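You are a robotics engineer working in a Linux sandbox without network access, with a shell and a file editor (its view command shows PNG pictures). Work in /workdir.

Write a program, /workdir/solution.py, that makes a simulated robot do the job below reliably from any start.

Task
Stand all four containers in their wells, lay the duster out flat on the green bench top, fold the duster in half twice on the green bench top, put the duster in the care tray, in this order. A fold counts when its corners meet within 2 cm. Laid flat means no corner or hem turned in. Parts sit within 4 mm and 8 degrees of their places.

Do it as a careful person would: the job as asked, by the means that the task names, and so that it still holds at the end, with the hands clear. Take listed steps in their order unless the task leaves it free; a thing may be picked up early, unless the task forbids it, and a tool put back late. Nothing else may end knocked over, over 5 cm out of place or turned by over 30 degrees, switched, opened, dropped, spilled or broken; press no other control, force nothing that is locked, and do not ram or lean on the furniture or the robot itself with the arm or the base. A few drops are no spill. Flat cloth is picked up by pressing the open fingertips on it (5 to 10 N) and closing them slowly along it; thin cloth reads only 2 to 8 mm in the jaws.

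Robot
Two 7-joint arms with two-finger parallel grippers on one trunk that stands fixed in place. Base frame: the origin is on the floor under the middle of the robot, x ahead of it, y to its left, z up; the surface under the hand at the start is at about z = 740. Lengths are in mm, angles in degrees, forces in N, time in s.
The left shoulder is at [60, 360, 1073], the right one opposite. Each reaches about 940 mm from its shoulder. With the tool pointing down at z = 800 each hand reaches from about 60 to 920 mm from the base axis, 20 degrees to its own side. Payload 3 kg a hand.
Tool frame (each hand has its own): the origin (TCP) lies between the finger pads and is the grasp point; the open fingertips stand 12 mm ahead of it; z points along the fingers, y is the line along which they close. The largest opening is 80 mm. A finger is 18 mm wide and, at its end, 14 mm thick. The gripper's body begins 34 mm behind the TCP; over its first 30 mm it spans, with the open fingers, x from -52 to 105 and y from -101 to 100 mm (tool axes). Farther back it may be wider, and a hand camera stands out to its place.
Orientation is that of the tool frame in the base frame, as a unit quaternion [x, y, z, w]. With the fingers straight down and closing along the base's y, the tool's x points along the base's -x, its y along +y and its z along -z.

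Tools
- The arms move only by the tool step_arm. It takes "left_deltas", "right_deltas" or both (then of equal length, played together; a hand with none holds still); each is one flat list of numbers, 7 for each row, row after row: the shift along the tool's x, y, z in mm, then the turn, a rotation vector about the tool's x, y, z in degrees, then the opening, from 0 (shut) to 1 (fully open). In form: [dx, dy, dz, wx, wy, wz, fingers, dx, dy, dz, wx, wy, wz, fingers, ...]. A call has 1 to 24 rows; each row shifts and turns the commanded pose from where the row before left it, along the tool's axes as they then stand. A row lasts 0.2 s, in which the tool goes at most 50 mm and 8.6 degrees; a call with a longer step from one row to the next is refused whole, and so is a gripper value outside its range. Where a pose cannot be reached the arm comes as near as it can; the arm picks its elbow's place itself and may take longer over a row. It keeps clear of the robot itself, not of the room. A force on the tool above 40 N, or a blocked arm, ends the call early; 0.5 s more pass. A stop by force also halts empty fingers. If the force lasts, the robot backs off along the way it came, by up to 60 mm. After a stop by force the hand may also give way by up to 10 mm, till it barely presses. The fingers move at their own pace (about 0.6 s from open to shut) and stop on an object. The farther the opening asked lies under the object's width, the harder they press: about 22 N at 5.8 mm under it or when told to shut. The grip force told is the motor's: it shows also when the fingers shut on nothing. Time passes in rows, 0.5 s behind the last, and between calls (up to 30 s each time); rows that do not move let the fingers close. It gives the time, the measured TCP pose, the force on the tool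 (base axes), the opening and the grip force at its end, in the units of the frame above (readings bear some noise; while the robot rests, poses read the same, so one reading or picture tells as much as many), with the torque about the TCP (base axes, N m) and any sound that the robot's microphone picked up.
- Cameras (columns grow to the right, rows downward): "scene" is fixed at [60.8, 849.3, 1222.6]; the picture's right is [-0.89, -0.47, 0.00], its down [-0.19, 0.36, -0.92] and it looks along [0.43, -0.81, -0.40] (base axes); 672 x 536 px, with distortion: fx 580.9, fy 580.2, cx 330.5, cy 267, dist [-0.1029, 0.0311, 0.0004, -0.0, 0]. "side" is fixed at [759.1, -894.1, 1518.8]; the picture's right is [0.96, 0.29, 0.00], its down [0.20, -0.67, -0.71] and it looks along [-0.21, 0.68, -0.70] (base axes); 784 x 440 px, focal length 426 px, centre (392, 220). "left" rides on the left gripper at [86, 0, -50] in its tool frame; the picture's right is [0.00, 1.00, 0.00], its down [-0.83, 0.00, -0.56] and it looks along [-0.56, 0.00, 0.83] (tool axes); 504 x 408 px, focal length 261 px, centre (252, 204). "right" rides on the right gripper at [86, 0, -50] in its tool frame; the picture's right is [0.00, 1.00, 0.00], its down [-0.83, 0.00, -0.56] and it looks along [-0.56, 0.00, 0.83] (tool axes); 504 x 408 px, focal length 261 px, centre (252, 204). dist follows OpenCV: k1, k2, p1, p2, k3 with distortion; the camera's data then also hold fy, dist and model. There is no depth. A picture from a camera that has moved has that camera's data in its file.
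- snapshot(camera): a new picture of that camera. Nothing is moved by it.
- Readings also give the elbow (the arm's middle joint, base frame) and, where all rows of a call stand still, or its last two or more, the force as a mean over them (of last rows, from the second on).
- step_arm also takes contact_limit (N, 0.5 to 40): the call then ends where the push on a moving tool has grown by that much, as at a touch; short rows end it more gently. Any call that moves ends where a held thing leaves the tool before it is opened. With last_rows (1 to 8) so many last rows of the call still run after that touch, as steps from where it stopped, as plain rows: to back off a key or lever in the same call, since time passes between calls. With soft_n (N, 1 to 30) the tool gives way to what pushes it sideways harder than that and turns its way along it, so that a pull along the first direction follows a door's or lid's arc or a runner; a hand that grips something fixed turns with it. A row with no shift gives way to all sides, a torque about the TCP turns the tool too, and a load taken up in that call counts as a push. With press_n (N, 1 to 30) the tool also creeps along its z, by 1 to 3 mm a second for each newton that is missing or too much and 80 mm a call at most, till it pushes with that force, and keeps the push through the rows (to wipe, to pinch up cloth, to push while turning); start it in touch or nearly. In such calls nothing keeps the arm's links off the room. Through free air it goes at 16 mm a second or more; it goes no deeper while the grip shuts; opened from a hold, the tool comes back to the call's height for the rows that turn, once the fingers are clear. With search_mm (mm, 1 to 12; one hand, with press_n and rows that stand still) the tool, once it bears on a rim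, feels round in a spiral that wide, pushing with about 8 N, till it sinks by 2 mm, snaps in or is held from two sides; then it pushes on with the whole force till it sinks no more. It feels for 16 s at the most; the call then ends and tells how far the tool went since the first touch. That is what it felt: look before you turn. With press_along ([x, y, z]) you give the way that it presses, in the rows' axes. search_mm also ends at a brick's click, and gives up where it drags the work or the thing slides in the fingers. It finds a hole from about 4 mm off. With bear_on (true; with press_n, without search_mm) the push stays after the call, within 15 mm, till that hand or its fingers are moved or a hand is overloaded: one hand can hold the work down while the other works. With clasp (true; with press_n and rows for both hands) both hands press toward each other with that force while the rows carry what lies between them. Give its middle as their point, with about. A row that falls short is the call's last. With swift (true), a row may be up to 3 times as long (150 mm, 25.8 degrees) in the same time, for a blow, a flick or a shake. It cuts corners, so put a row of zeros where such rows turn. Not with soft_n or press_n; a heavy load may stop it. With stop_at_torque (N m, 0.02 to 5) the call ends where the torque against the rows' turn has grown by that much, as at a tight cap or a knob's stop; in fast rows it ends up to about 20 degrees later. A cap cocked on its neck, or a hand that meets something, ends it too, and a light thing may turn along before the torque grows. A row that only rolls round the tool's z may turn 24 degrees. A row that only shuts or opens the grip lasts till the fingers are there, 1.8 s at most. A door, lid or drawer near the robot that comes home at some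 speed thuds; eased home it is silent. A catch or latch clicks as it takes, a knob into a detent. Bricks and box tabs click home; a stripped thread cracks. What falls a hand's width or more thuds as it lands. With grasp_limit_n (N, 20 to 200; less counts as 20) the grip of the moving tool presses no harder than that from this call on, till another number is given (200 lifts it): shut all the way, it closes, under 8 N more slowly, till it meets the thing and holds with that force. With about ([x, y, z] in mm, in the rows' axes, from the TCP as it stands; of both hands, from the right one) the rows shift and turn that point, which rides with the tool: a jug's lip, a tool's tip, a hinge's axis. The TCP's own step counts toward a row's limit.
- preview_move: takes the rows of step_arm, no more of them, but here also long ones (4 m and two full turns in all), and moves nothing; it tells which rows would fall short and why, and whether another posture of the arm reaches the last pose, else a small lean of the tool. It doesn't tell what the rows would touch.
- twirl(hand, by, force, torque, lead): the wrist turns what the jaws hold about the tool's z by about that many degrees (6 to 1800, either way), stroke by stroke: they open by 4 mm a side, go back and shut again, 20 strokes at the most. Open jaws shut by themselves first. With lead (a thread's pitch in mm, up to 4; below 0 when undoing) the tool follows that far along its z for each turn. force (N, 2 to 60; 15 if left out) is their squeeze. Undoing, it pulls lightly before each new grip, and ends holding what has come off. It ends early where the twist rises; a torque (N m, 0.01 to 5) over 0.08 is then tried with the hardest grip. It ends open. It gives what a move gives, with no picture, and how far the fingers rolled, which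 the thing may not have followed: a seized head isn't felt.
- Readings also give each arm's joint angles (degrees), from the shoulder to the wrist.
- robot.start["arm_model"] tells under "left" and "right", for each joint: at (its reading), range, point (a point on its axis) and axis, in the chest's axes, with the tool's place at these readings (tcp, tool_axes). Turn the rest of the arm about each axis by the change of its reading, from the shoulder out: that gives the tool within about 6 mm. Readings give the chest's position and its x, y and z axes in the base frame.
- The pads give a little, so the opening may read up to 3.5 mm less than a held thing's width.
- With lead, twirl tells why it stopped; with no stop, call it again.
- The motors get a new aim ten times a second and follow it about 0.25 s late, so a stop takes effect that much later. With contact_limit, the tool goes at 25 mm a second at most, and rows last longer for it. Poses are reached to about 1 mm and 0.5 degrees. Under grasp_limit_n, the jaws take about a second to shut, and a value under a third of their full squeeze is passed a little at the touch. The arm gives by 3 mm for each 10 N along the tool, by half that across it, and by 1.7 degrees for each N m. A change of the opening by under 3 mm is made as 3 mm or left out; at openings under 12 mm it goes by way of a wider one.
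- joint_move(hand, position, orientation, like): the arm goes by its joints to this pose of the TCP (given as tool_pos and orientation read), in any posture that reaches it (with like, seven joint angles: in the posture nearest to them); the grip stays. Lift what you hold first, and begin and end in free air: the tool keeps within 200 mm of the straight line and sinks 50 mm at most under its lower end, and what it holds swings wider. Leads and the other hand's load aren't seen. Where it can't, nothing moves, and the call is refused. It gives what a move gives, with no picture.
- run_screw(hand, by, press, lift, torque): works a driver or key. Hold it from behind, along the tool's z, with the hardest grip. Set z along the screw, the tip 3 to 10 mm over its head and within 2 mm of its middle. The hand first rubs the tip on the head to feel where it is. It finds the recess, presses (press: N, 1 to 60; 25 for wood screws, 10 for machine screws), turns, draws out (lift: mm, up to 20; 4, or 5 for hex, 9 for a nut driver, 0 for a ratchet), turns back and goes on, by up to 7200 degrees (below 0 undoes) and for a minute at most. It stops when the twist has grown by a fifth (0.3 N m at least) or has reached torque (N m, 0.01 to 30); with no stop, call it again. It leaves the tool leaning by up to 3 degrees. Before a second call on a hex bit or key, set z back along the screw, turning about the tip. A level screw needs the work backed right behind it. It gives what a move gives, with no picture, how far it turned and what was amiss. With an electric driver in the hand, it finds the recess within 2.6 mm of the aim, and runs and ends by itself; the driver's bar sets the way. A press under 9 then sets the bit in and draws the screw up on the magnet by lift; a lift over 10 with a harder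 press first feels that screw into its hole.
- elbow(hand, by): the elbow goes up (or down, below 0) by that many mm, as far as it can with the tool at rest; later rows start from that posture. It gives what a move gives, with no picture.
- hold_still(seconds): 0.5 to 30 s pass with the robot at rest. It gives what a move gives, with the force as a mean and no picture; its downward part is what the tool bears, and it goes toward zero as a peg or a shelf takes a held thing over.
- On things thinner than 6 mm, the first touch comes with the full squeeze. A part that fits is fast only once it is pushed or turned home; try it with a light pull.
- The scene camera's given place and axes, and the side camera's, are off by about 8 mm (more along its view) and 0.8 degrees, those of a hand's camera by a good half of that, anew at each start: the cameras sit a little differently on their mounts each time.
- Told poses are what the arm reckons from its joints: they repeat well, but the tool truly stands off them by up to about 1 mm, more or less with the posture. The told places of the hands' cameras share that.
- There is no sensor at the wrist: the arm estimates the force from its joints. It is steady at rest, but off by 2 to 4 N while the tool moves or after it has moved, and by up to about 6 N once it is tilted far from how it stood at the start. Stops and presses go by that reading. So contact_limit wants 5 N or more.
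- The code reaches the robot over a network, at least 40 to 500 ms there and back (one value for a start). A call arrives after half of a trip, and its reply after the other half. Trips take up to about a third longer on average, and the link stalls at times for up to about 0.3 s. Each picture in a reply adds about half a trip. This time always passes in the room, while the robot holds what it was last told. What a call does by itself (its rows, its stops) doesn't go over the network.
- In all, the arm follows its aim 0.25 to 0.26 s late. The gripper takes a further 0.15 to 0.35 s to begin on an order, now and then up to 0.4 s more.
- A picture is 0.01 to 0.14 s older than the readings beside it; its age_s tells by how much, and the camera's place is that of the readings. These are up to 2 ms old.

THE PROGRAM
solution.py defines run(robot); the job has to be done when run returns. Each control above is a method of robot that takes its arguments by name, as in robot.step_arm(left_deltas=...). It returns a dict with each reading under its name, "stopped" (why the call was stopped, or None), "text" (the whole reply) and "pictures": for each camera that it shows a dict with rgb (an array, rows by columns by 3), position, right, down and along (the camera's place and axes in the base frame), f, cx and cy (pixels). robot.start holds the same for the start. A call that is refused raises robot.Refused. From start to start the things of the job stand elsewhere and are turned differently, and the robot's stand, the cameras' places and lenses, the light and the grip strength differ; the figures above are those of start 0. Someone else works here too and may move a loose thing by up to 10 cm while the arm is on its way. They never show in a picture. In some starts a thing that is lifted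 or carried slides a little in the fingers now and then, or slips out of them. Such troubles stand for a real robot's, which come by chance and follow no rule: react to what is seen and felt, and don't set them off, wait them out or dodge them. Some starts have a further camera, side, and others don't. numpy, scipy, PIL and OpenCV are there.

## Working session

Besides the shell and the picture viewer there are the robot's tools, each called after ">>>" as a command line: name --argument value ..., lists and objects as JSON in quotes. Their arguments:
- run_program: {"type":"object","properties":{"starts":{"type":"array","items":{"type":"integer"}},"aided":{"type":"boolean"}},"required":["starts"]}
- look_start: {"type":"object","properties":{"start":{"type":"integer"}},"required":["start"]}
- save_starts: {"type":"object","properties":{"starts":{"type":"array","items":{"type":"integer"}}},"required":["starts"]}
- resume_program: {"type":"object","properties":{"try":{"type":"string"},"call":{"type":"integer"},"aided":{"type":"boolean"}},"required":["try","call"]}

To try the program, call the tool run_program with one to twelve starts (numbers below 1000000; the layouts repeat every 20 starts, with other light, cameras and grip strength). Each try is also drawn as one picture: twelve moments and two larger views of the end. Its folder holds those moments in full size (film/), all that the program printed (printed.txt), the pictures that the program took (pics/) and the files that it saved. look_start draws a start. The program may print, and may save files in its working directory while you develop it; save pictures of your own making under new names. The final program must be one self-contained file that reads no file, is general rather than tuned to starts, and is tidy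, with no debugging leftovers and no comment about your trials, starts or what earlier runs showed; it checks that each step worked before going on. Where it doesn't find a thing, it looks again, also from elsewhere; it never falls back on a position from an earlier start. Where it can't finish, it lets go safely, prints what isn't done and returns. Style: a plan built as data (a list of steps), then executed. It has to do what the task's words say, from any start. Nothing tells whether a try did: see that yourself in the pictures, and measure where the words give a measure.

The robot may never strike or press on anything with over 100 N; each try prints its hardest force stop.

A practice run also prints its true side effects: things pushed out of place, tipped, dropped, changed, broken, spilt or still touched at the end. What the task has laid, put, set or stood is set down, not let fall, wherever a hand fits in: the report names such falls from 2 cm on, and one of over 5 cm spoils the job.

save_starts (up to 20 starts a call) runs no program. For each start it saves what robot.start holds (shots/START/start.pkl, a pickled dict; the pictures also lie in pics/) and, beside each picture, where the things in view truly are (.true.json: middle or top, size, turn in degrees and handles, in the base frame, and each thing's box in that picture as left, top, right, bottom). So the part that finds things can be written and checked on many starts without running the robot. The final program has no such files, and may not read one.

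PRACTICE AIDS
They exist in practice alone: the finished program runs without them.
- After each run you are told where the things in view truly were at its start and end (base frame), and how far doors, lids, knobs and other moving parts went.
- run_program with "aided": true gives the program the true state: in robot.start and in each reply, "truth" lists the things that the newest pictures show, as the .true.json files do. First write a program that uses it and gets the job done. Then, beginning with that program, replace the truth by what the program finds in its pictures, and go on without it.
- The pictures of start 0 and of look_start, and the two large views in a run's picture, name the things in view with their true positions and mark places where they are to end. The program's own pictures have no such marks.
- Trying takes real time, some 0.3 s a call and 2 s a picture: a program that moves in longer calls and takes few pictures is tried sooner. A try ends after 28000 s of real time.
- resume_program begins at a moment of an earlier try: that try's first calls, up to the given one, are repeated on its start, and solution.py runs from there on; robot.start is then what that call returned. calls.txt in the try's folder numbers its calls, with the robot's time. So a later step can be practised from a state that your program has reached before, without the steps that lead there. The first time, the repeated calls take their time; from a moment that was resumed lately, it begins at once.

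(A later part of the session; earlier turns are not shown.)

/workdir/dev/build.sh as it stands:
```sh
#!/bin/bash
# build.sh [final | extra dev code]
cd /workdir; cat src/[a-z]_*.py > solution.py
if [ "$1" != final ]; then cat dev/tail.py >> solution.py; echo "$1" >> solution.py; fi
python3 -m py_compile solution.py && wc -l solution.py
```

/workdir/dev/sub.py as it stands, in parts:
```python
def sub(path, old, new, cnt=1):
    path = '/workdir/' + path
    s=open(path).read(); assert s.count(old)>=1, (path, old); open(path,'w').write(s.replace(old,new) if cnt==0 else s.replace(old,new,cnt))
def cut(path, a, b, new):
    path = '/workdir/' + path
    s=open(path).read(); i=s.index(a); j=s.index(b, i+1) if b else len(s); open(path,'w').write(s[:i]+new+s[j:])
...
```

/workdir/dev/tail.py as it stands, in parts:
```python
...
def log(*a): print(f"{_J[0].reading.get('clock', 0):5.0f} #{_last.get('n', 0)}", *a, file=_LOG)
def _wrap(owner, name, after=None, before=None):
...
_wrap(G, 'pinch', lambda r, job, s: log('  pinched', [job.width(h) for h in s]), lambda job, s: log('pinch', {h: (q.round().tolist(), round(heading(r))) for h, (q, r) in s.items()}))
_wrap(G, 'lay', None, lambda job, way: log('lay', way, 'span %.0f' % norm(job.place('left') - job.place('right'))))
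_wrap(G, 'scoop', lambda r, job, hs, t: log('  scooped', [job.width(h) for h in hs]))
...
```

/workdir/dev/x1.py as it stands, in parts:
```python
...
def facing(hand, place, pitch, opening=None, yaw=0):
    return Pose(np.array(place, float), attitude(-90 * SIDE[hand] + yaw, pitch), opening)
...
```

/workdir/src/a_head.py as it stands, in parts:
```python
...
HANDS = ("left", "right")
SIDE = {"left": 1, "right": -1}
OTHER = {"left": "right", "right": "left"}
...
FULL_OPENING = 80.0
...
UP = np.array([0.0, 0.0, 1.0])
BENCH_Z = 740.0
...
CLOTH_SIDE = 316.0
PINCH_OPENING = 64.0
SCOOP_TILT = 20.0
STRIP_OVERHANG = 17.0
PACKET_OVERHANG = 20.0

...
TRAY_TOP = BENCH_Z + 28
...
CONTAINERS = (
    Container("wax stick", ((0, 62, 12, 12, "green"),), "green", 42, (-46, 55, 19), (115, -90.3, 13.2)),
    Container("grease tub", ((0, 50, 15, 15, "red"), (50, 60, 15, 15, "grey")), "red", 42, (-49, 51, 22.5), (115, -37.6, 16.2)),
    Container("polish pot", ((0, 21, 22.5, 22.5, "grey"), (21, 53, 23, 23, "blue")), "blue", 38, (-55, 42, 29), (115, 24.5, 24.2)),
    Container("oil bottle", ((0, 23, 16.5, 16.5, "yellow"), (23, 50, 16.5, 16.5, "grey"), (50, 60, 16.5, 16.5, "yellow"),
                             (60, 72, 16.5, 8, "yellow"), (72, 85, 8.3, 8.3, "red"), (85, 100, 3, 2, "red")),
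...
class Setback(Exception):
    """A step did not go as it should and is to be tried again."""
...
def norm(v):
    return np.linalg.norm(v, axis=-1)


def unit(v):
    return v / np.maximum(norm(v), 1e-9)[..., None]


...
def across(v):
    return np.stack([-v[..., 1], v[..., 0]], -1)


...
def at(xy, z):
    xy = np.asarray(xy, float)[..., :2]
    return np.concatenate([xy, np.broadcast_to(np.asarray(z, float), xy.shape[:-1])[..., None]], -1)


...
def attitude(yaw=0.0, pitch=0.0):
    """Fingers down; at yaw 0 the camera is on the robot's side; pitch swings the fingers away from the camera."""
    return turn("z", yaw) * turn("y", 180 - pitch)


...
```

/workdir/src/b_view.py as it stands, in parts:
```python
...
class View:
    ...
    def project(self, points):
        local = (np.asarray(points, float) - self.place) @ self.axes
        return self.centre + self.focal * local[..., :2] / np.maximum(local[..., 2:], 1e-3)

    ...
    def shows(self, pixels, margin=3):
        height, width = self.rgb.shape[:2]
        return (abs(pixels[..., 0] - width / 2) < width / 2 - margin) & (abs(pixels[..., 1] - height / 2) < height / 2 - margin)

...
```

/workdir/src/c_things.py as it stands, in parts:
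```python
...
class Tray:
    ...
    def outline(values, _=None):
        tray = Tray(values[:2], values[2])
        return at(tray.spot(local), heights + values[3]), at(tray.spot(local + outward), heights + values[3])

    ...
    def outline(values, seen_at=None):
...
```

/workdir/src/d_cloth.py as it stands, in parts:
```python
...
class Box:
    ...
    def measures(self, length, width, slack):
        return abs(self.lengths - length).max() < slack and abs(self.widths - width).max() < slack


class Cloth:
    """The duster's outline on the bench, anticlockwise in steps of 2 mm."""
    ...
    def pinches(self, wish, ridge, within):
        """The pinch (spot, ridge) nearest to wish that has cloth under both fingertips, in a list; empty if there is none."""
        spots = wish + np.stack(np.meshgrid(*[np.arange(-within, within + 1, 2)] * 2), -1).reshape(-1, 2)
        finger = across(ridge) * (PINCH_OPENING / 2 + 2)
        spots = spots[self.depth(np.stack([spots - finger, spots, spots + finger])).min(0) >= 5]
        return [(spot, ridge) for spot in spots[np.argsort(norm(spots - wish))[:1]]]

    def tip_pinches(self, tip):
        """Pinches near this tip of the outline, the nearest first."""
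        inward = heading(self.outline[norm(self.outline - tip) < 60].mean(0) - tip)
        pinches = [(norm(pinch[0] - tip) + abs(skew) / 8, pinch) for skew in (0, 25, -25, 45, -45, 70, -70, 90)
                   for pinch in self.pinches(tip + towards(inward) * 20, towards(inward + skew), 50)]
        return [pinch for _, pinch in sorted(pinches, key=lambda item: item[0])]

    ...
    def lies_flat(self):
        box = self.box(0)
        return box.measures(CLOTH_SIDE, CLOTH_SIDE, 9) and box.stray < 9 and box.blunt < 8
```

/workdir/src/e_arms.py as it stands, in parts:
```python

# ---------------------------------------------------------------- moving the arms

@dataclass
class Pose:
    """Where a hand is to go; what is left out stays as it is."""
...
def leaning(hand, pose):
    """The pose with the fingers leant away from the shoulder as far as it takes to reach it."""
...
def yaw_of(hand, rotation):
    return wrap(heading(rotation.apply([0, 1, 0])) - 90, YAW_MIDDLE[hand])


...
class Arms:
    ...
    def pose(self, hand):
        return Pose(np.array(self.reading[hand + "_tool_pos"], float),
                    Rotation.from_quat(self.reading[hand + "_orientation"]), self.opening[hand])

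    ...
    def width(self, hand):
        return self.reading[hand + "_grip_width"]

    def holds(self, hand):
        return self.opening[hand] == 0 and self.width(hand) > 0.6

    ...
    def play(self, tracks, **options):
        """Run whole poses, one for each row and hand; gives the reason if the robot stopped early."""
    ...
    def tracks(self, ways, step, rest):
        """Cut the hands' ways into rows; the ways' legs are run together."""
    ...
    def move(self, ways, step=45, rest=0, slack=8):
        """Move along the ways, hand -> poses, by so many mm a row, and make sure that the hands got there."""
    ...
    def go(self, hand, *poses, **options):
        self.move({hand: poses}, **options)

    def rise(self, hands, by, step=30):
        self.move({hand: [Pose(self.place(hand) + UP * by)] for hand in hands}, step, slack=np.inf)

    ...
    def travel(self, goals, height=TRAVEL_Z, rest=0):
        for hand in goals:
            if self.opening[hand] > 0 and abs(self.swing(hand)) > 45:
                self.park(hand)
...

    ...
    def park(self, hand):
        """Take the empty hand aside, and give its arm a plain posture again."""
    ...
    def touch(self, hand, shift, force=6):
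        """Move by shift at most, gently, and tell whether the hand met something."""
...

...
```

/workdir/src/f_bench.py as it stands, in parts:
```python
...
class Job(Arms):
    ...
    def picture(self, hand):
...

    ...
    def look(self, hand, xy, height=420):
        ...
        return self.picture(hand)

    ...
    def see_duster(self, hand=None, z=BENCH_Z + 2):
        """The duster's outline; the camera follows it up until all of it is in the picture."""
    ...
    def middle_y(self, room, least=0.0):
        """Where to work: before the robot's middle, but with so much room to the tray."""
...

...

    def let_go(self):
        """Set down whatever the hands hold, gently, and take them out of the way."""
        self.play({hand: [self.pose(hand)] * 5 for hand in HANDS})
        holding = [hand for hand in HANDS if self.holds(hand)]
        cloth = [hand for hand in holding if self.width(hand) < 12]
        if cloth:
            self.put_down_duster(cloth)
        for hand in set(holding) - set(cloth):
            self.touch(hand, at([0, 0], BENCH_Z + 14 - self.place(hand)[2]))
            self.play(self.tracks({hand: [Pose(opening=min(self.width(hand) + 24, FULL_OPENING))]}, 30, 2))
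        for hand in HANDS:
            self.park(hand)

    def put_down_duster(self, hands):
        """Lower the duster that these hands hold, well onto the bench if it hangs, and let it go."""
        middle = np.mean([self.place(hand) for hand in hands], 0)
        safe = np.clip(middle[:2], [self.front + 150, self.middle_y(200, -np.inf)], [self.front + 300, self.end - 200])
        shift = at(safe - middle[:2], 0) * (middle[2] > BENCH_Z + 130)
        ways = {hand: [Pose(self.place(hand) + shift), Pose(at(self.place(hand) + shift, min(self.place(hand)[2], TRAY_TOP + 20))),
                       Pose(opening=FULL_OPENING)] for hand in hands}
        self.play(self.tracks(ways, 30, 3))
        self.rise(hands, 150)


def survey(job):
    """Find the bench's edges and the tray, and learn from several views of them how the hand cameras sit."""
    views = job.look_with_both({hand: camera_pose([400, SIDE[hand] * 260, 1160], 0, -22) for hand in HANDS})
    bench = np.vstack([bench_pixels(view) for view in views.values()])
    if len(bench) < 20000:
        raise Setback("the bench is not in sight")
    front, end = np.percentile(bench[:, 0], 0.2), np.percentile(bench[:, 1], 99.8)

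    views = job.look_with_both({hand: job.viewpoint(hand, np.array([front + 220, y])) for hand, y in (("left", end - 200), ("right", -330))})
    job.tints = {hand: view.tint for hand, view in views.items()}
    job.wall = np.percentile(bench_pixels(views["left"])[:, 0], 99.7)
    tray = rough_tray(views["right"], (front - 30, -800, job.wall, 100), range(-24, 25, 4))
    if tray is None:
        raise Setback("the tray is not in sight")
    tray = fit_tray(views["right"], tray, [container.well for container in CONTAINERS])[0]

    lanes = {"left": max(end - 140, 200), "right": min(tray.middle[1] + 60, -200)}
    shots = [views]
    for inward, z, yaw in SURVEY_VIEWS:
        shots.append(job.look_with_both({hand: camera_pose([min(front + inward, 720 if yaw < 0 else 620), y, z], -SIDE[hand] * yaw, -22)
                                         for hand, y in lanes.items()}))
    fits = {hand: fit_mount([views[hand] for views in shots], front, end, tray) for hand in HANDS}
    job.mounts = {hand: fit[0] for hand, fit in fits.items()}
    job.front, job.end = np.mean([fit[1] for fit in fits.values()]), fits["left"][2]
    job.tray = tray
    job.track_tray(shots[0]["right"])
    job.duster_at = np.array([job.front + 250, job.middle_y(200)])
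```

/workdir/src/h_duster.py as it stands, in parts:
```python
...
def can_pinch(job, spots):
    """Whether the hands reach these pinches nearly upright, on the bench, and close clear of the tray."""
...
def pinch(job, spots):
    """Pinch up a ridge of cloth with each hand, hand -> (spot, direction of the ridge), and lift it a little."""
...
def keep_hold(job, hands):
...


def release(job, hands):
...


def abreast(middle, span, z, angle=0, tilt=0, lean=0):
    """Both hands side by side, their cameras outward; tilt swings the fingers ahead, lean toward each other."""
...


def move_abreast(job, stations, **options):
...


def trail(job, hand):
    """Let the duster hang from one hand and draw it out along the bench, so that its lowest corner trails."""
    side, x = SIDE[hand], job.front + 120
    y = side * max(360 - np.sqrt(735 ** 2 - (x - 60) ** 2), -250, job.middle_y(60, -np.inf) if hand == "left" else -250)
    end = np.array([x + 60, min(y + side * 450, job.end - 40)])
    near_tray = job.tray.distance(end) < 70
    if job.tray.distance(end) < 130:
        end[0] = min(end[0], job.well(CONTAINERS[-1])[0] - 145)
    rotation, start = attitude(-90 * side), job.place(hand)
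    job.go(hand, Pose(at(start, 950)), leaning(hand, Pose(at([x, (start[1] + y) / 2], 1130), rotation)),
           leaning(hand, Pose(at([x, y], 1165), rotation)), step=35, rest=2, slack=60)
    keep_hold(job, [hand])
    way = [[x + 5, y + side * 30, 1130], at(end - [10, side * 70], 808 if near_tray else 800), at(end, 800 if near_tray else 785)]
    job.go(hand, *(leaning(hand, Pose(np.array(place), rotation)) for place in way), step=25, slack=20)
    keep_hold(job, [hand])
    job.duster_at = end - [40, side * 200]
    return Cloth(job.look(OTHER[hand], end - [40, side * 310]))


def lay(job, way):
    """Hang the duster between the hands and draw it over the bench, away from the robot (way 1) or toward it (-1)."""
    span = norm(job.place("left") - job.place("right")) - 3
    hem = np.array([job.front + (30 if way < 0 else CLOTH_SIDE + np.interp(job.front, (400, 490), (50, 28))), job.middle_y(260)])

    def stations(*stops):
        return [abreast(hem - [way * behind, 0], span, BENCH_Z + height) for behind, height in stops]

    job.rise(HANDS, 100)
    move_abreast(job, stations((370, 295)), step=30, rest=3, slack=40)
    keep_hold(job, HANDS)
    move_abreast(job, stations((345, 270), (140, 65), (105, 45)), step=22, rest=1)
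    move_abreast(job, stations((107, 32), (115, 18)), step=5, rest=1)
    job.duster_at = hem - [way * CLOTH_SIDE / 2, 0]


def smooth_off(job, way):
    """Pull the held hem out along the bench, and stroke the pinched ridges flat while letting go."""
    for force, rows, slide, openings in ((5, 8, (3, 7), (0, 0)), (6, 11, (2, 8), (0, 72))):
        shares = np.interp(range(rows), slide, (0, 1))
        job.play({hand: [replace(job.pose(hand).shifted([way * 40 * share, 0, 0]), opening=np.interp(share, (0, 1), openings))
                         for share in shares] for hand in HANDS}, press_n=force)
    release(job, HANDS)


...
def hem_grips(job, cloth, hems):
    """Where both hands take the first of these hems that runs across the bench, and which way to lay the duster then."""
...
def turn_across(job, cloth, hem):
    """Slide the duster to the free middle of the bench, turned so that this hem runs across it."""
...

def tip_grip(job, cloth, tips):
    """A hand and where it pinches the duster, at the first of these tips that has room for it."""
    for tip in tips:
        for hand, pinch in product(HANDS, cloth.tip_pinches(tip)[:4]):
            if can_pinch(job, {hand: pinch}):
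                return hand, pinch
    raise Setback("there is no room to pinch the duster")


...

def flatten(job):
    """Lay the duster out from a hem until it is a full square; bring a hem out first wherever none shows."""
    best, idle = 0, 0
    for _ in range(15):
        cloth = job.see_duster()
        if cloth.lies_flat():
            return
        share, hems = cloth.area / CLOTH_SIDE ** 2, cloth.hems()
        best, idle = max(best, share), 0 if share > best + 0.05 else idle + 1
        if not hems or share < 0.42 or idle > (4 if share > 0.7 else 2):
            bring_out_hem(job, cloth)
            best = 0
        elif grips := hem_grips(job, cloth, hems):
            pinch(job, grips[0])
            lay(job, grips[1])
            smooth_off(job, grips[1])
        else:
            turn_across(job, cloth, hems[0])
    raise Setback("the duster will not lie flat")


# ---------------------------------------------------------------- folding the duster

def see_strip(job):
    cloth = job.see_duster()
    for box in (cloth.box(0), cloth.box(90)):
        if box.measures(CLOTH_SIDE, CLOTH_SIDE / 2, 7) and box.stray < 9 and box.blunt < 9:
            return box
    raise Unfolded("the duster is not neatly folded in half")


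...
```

View /workdir/dev/v.png

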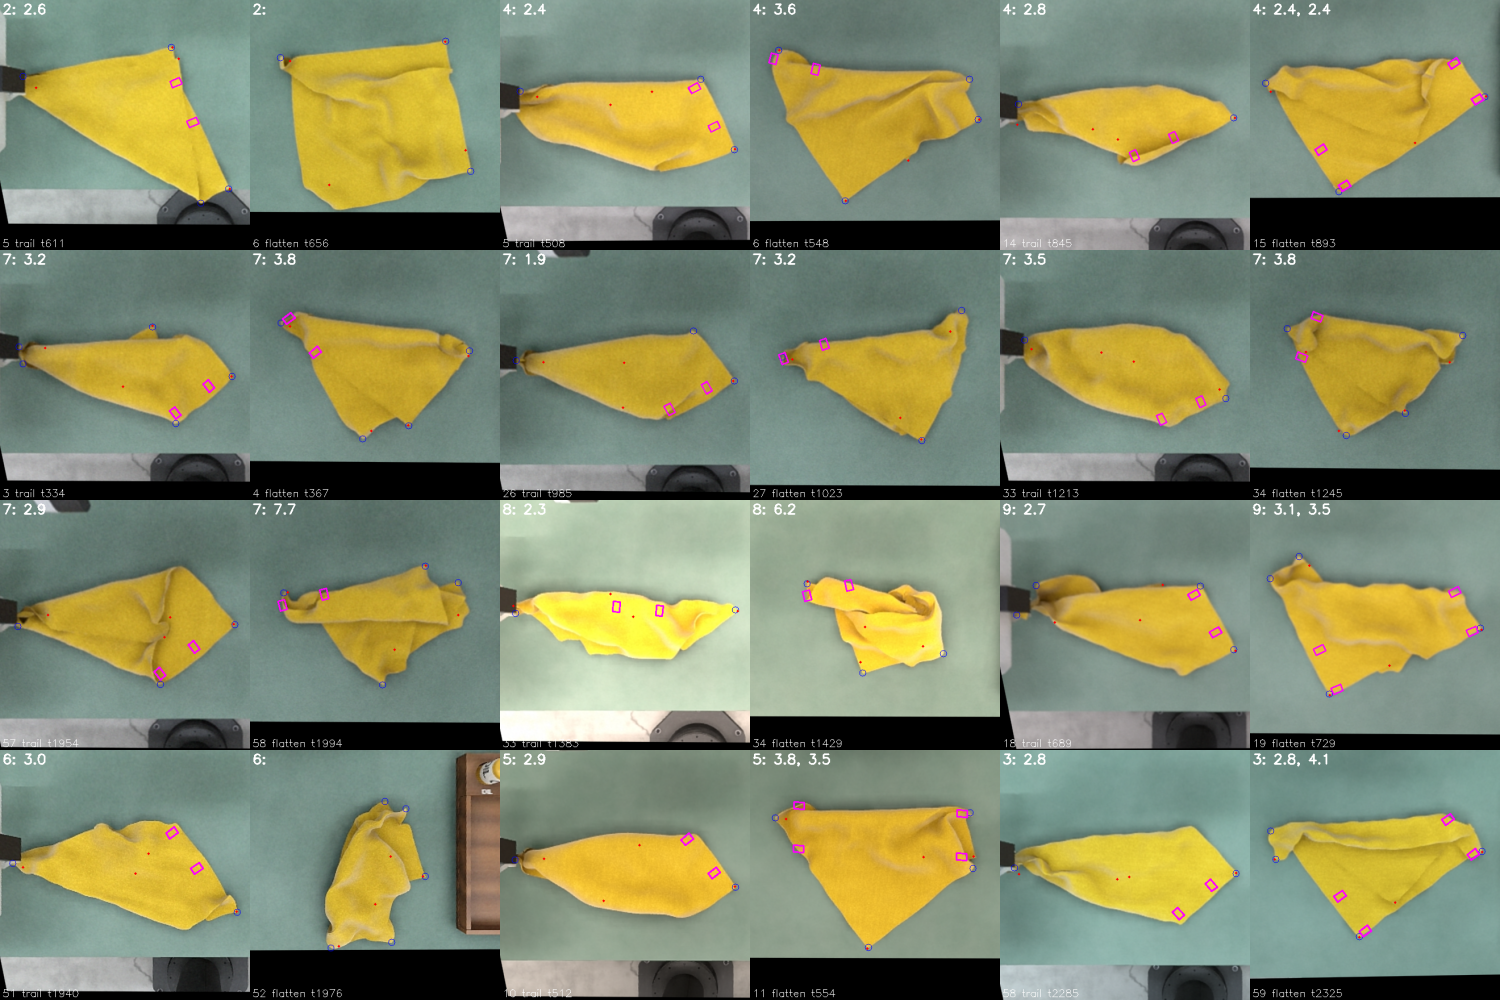

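```bash
cd /workdir/dev && cat sub.py && cp -r ../src ../dev/src_071 && python3 - <<'E'
from sub import *
cut(H,'def trail(job, hand):','def lay(job, way):','')
cut(H,'def lay(job, way):','def smooth_off(job, way):','''def lay(job, way, span, short=115):
    """Hang the duster between the hands and draw it over the bench, away from the robot (way 1) or toward it (-1).

    The hands stop so far short of where a flat duster's hem is to lie.
    """
    hem = np.array([job.front + (30 if way < 0 else CLOTH_SIDE + np.interp(job.front, (400, 490), (50, 28))), job.middle_y(260)])

    def stations(*stops):
        return [abreast(hem - [way * behind, 0], span, BENCH_Z + height) for behind, height in stops]

    move_abreast(job, stations((370, 295)), step=30, rest=3, slack=40)
    keep_hold(job, HANDS)
    move_abreast(job, stations((345, 270), (140, 65), (short - 10, 45)), step=22, rest=1)
    move_abreast(job, stations((short - 8, 32), (short, 18)), step=5, rest=1)
    job.duster_at = hem - [way * CLOTH_SIDE / 2, 0]


def lay_from_hem(job, way):
    span = norm(job.place("left") - job.place("right")) - 3
    job.rise(HANDS, 100)
    lay(job, way, span)
    smooth_off(job, way)


''')
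cut(H,'def tip_grip(job, cloth, tips):','def flatten(job):','''def facing(hand, place, pitch, opening=None, yaw=90):
    """The hand with its camera below it, pointing at the other hand (yaw 90) or ahead (yaw 0)."""
    return Pose(np.array(place, float), attitude(-SIDE[hand] * yaw, pitch), opening)


def hanging_pose(job, hand, yaw=90):
    return facing(hand, [max(job.front + 120, 570), 0, HANGING_Z], 40, yaw=yaw)


def hang_up(job, cloth):
    """Pinch the duster near one of its ends, sparing its corners, and hold it up; gives the hand."""
    worth = norm(cloth.outline - cloth.middle) + job.chance.normal(0, 20, 2) @ unit(cloth.outline - cloth.middle).T
    for corner in cloth.corners():
        worth -= np.maximum(70 - norm(cloth.outline - cloth.outline[corner]), 0) * 2
    for tip in cloth.outline[np.argsort(-worth)[::6]]:
        for hand, spot in product(HANDS, cloth.tip_pinches(tip)[:3]):
            if can_pinch(job, {hand: spot}):
                job.park(OTHER[hand])
                pinch(job, {hand: spot})
                job.go(hand, Pose(at(job.place(hand), 1000)), hanging_pose(job, hand), step=35, rest=3)
                return hand
    raise Setback("there is no room to pinch the duster")


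def see_hanging(job, holder):
    """Points that fill the lower end of the hanging duster, as the free hand sees it from three places."""
    keep_hold(job, [holder])
    hand, top = OTHER[holder], job.place(holder)
    job.travel({hand: facing(hand, top + [-30, SIDE[hand] * 260, -290], 70, FULL_OPENING)}, rest=1)
    views = [job.picture(hand)]
    rough = lowest(carve(views, top - [0, 0, 300], (150, 0, 190), 3))
    for way in (-1, 1):
        job.go(hand, facing(hand, rough + [110 * way, SIDE[hand] * 170, 85], 75, yaw=90 + 15 * way), rest=1)
        views.append(job.picture(hand))
    return carve(views, rough + UP * 20, (90, 120, 80), 2)


def take_in_air(job, hand, spot):
    """Come in level from the side and shut the fingers on the hanging duster; tells whether they hold it."""
    before = facing(hand, spot + [0, SIDE[hand] * 110, 0], 90, FULL_OPENING)
    job.go(hand, before)
    job.go(hand, Pose(spot), step=20, rest=1)
    job.go(hand, Pose(opening=0), rest=2)
    if not job.holds(hand):
        job.go(hand, Pose(opening=FULL_OPENING), before)
    return job.holds(hand)


def hand_over(job, holder, shape):
    """Take the lowest tip, which is a corner, with the free hand and let the duster hang from that; gives who holds it."""
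    hand, top, tip = OTHER[holder], job.place(holder), lowest(shape)
    if not take_in_air(job, hand, layer(shape[norm(shape - tip) < 45], tip[2] + 17).mean(0)):
        return holder
    span = max(norm(top - tip) - 40, 180)
    job.move({each: [facing(each, top + [0, SIDE[each] * span / 2, -140], 55)] for each in HANDS}, step=30)
    job.go(holder, Pose(opening=FULL_OPENING), rest=2)
    job.move({holder: [facing(holder, top + [-30, SIDE[holder] * 330, -170], 60)], hand: [hanging_pose(job, hand)]}, step=35, rest=3)
    return hand


def take_hem_beside_tip(job, holder):
    """Turn the hanging duster's lowest corner edge-on to the free hand and take its hem a hand's width further up.

    Gives how far apart the hands are to be for the duster to be taut between them; None if it did not work.
    """
    hand = OTHER[holder]
    for yaw in (0, 40, -35):
        job.go(holder, hanging_pose(job, holder, yaw), rest=5)
        shape = see_hanging(job, holder)
        tip = lowest(shape)
        for height in (80, 70, 60):
            points = layer(shape, tip[2] + height)
            near = points[SIDE[hand] * points[:, 1] > np.max(SIDE[hand] * points[:, 1]) - 36]
            spot = np.array([(near[:, 0].min() + near[:, 0].max()) / 2, (near[:, 1].min() + near[:, 1].max()) / 2, tip[2] + height])
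            if np.ptp(points[:, 0]) < 66 and take_in_air(job, hand, spot):
                return np.hypot(CLOTH_SIDE, CLOTH_SIDE - norm(spot - tip)) - 36
    return None


def take_next_corner(job, holder):
    """Change over from the hem to the corner that now lies free on the bench, next to the one that is held."""
    hand, held = OTHER[holder], job.place(holder)[:2]
    release(job, [hand])
    cloth = Cloth(job.look(hand, [job.front + 130, held[1] - SIDE[holder] * 200], 380))
    corners = [corner for corner in cloth.outline[cloth.corners()] if 260 < norm(corner - held) < CLOTH_SIDE + 10]
    for corner in sorted(corners, key=lambda corner: corner[0])[:1]:
        along = unit(held - corner)
        inward = across(along) * np.sign(across(along) @ (cloth.middle - corner)) * (PINCH_OPENING / 2 + 8)
        for spot in cloth.pinches(corner + along * 14 + inward, along, 24):
            pinch(job, {hand: spot})
            return
    raise Setback("no second corner lies free")


def spread_out(job, cloth):
    """Get hold of two neighbouring corners of the crumpled duster, and lay it out from them."""
    holder = hang_up(job, cloth)
    for tries in range(8):
        shape = see_hanging(job, holder)
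        if tries and job.place(holder)[2] - lowest(shape)[2] > HANGS_FROM_CORNER:
            break
        holder = hand_over(job, holder, shape)
    span = take_hem_beside_tip(job, holder)
    if span is None:
        raise Setback("no hem of the hanging duster could be taken")
    move_abreast(job, [abreast(job.place(holder)[:2], span, 1150)], step=30, rest=2)
    lay(job, 1, span, 20)
    take_next_corner(job, holder)
    lay_from_hem(job, 1)


''')
cut(H,'def flatten(job):','\n\n# ---------------------------------------------------------------- folding','''def flatten(job):
    """Lay the duster out from a hem until it is a full square; spread it out first wherever no hem shows."""
    best, idle = 0, 0
    for _ in range(15):
        cloth = job.see_duster()
        if cloth.lies_flat():
            return
        share, hems = cloth.area / CLOTH_SIDE ** 2, cloth.hems()
        best, idle = max(best, share), 0 if share > best + 0.05 else idle + 1
        if not hems or share < 0.56 or idle > (4 if share > 0.7 else 1):
            spread_out(job, cloth)
            best = 0
        elif grips := hem_grips(job, cloth, hems):
            pinch(job, grips[0])
            lay_from_hem(job, grips[1])
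        else:
            turn_across(job, cloth, hems[0])
    raise Setback("the duster will not lie flat")
''')
sub(H,'box.measures(CLOTH_SIDE, CLOTH_SIDE / 2, 7)','box.measures(CLOTH_SIDE + 3, CLOTH_SIDE / 2 + 1, 9)')
sub(A,'PINCH_OPENING = 64.0\n','PINCH_OPENING = 64.0\nHANGING_Z = 1350.0\nHANGS_FROM_CORNER = 335.0                       # the duster hangs this long only from a single corner\n')
sub(D,'''

# ---------------------------------------------------------------- moving the arms''','''

def carve(views, middle, half, pitch):
    """The points of a grid that lie within the duster's silhouette in every one of these pictures."""
    points = middle + np.stack(np.meshgrid(*[np.arange(-extent, extent + 1, pitch) for extent in half]), -1).reshape(-1, 3)
    for view in views:
        mask = cv2.morphologyEx(view.masks["yellow"].astype(np.uint8), cv2.MORPH_OPEN, np.ones((2, 2), np.uint8))
        count, labels, stats, _ = cv2.connectedComponentsWithStats(mask)
        largest = max(range(1, count), key=lambda k: stats[k, 4], default=-1)
        silhouette = cv2.dilate((labels == largest).astype(np.uint8), np.ones((3, 3), np.uint8))
        points = points[view.shows(view.project(points))]
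        columns, rows = view.project(points).astype(int).T
        points = points[silhouette[rows, columns] > 0]
    if len(points) < 100:
        raise Setback("the hanging duster is not in sight")
    return points


def lowest(points):
    bottom = points[points[:, 2].argmin()]
    return points[(points[:, 2] < bottom[2] + 3) & (norm(points - bottom) < 20)].mean(0)


def layer(points, z):
    gaps = abs(points[:, 2] - z)
    return points[gaps < gaps.min() + 3]


# ---------------------------------------------------------------- moving the arms''')
cut(F,'    def let_go(self):','\n\ndef survey(job):','''    def let_go(self):
        """Set down whatever the hands hold, gently, and take them out of the way."""
        self.play({hand: [self.pose(hand)] * 5 for hand in HANDS})
        holding = sorted((hand for hand in HANDS if self.holds(hand)), key=lambda hand: self.place(hand)[2])
        if len(holding) == 2 and self.place(holding[1])[2] - self.place(holding[0])[2] > 60:
            self.go(holding.pop(0), Pose(opening=FULL_OPENING), rest=2)
        for hand in set(HANDS) - set(holding):
            self.park(hand)
        if holding and self.stowed == list(CONTAINERS):
            self.put_down_duster(holding)
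        elif holding:
            self.touch(holding[0], at([0, 0], BENCH_Z + 14 - self.place(holding[0])[2]))
            self.play(self.tracks({holding[0]: [Pose(opening=min(self.width(holding[0]) + 24, FULL_OPENING))]}, 30, 2))
        for hand in holding:
            self.park(hand)

    def put_down_duster(self, hands):
        """Lower the duster that these hands hold, well onto the bench if it hangs, and let it go."""
        middle = np.mean([self.place(hand) for hand in hands], 0)
        safe = np.clip(middle[:2], [self.front + 150, self.middle_y(200, -np.inf)], [self.front + 300, self.end - 200])
        shift, ways = at(safe - middle[:2], 0) * (middle[2] > BENCH_Z + 130), {}
        for hand in hands:
            place, upright = self.place(hand) + shift, attitude(yaw_of(hand, self.pose(hand).attitude))
            ways[hand] = [Pose(place), leaning(hand, Pose(at(place, min(place[2], TRAY_TOP + 20)), upright)), Pose(opening=FULL_OPENING)]
        self.play(self.tracks(ways, 30, 3))
        self.rise(hands, 150)
''')
sub(T,"_wrap(G, 'lay', None, lambda job, way: log('lay', way, 'span %.0f' % norm(job.place('left') - job.place('right'))))","""_wrap(G, 'lay', None, lambda job, way, span, *a: log('lay', way, 'span %.0f' % span, rel((job.place('left') + job.place('right')) / 2)))
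def rel(p):
    d = _T.get('duster'); return str((np.array(d['own_corners']) - p).round().astype(int).tolist()).replace(' ', '') if d else None
_wrap(G, 'see_hanging', lambda r, job, h: log('hang', h, 'L %.0f' % (job.place(h) - lowest(r))[2], 'tip', lowest(r) - job.place(h), 'wid', [np.ptp(layer(r, lowest(r)[2] + k), axis=0)[:2].astype(int).tolist() for k in (60, 70, 80)], rel(job.place(h))))
_wrap(G, 'take_in_air', lambda r, job, h, spot: log('  air', h, r, job.width(h), rel(spot), 'q', np.round(job.reading[h + '_joint angles']).astype(int)))""")
E
cat seq.py; cd ..; dev/build.sh "LIMIT=1300; MAXSB=6"
```

```text
def sub(path, old, new, cnt=1):
    path = '/workdir/' + path
    s=open(path).read(); assert s.count(old)>=1, (path, old); open(path,'w').write(s.replace(old,new) if cnt==0 else s.replace(old,new,cnt))
def cut(path, a, b, new):
    path = '/workdir/' + path
    s=open(path).read(); i=s.index(a); j=s.index(b, i+1) if b else len(s); open(path,'w').write(s[:i]+new+s[j:])
A,B,C,D,E,F,G,H,I=['src/'+n+'.py' for n in 'a_head b_view c_things d_cloth e_arms f_bench g_containers h_duster i_plan'.split()]
T='dev/tail.py'
import sys,re,glob
for d in sorted(glob.glob(f'/workdir/runs/{sys.argv[1]}_start*'),key=lambda d:int(d.split('start')[-1])):
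    t=open(d+'/log.txt').read(); t=t[t.rfind('done: stand the oil'):] if 'done: stand the oil' in t else ''
    o=[]
    for l in t.split('\n'):
        if m:=re.search(r'cloth (\d+) (\w+) .*area ([\d.]+).* hems (\d+).*max (\d+)',l): o.append(f"{m[2][:2]}{m[1]}[{m[5] if m[2]=='trail' else m[3][1:]}{'h' if int(m[4]) else ''}]")
        elif m:=re.search(r'(pinched|scooped|caught) \[(.*)\]',l): o.append(m[1][0]+m[2].replace(' ',''))
        elif m:=re.search(r'lay (-?1)',l): o.append('L')
        elif 'setback' in l: o.append('!'+('short' if 'short' in l else 'miss' if 'between' in l else 'left' if 'left the' in l else l.split(': ')[1][-14:].replace(' ','_')))
        elif 'done:' in l and 'stand' not in l: o.append('DONE')
    print(d.split('start')[-1]+':',' '.join(o))
1762 solution.pyTraceback (most recent call last):
  File "<stdin>", line 161, in <module>
  File "/workdir/dev/sub.py", line 3, in sub
    s=open(path).read(); assert s.count(old)>=1, (path, old); open(path,'w').write(s.replace(old,new) if cnt==0 else s.replace(old,new,cnt))
                                ^^^^^^^^^^^^^^^
AssertionError: ('/workdir/src/d_cloth.py', '\n\n# ---------------------------------------------------------------- moving the arms')
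```

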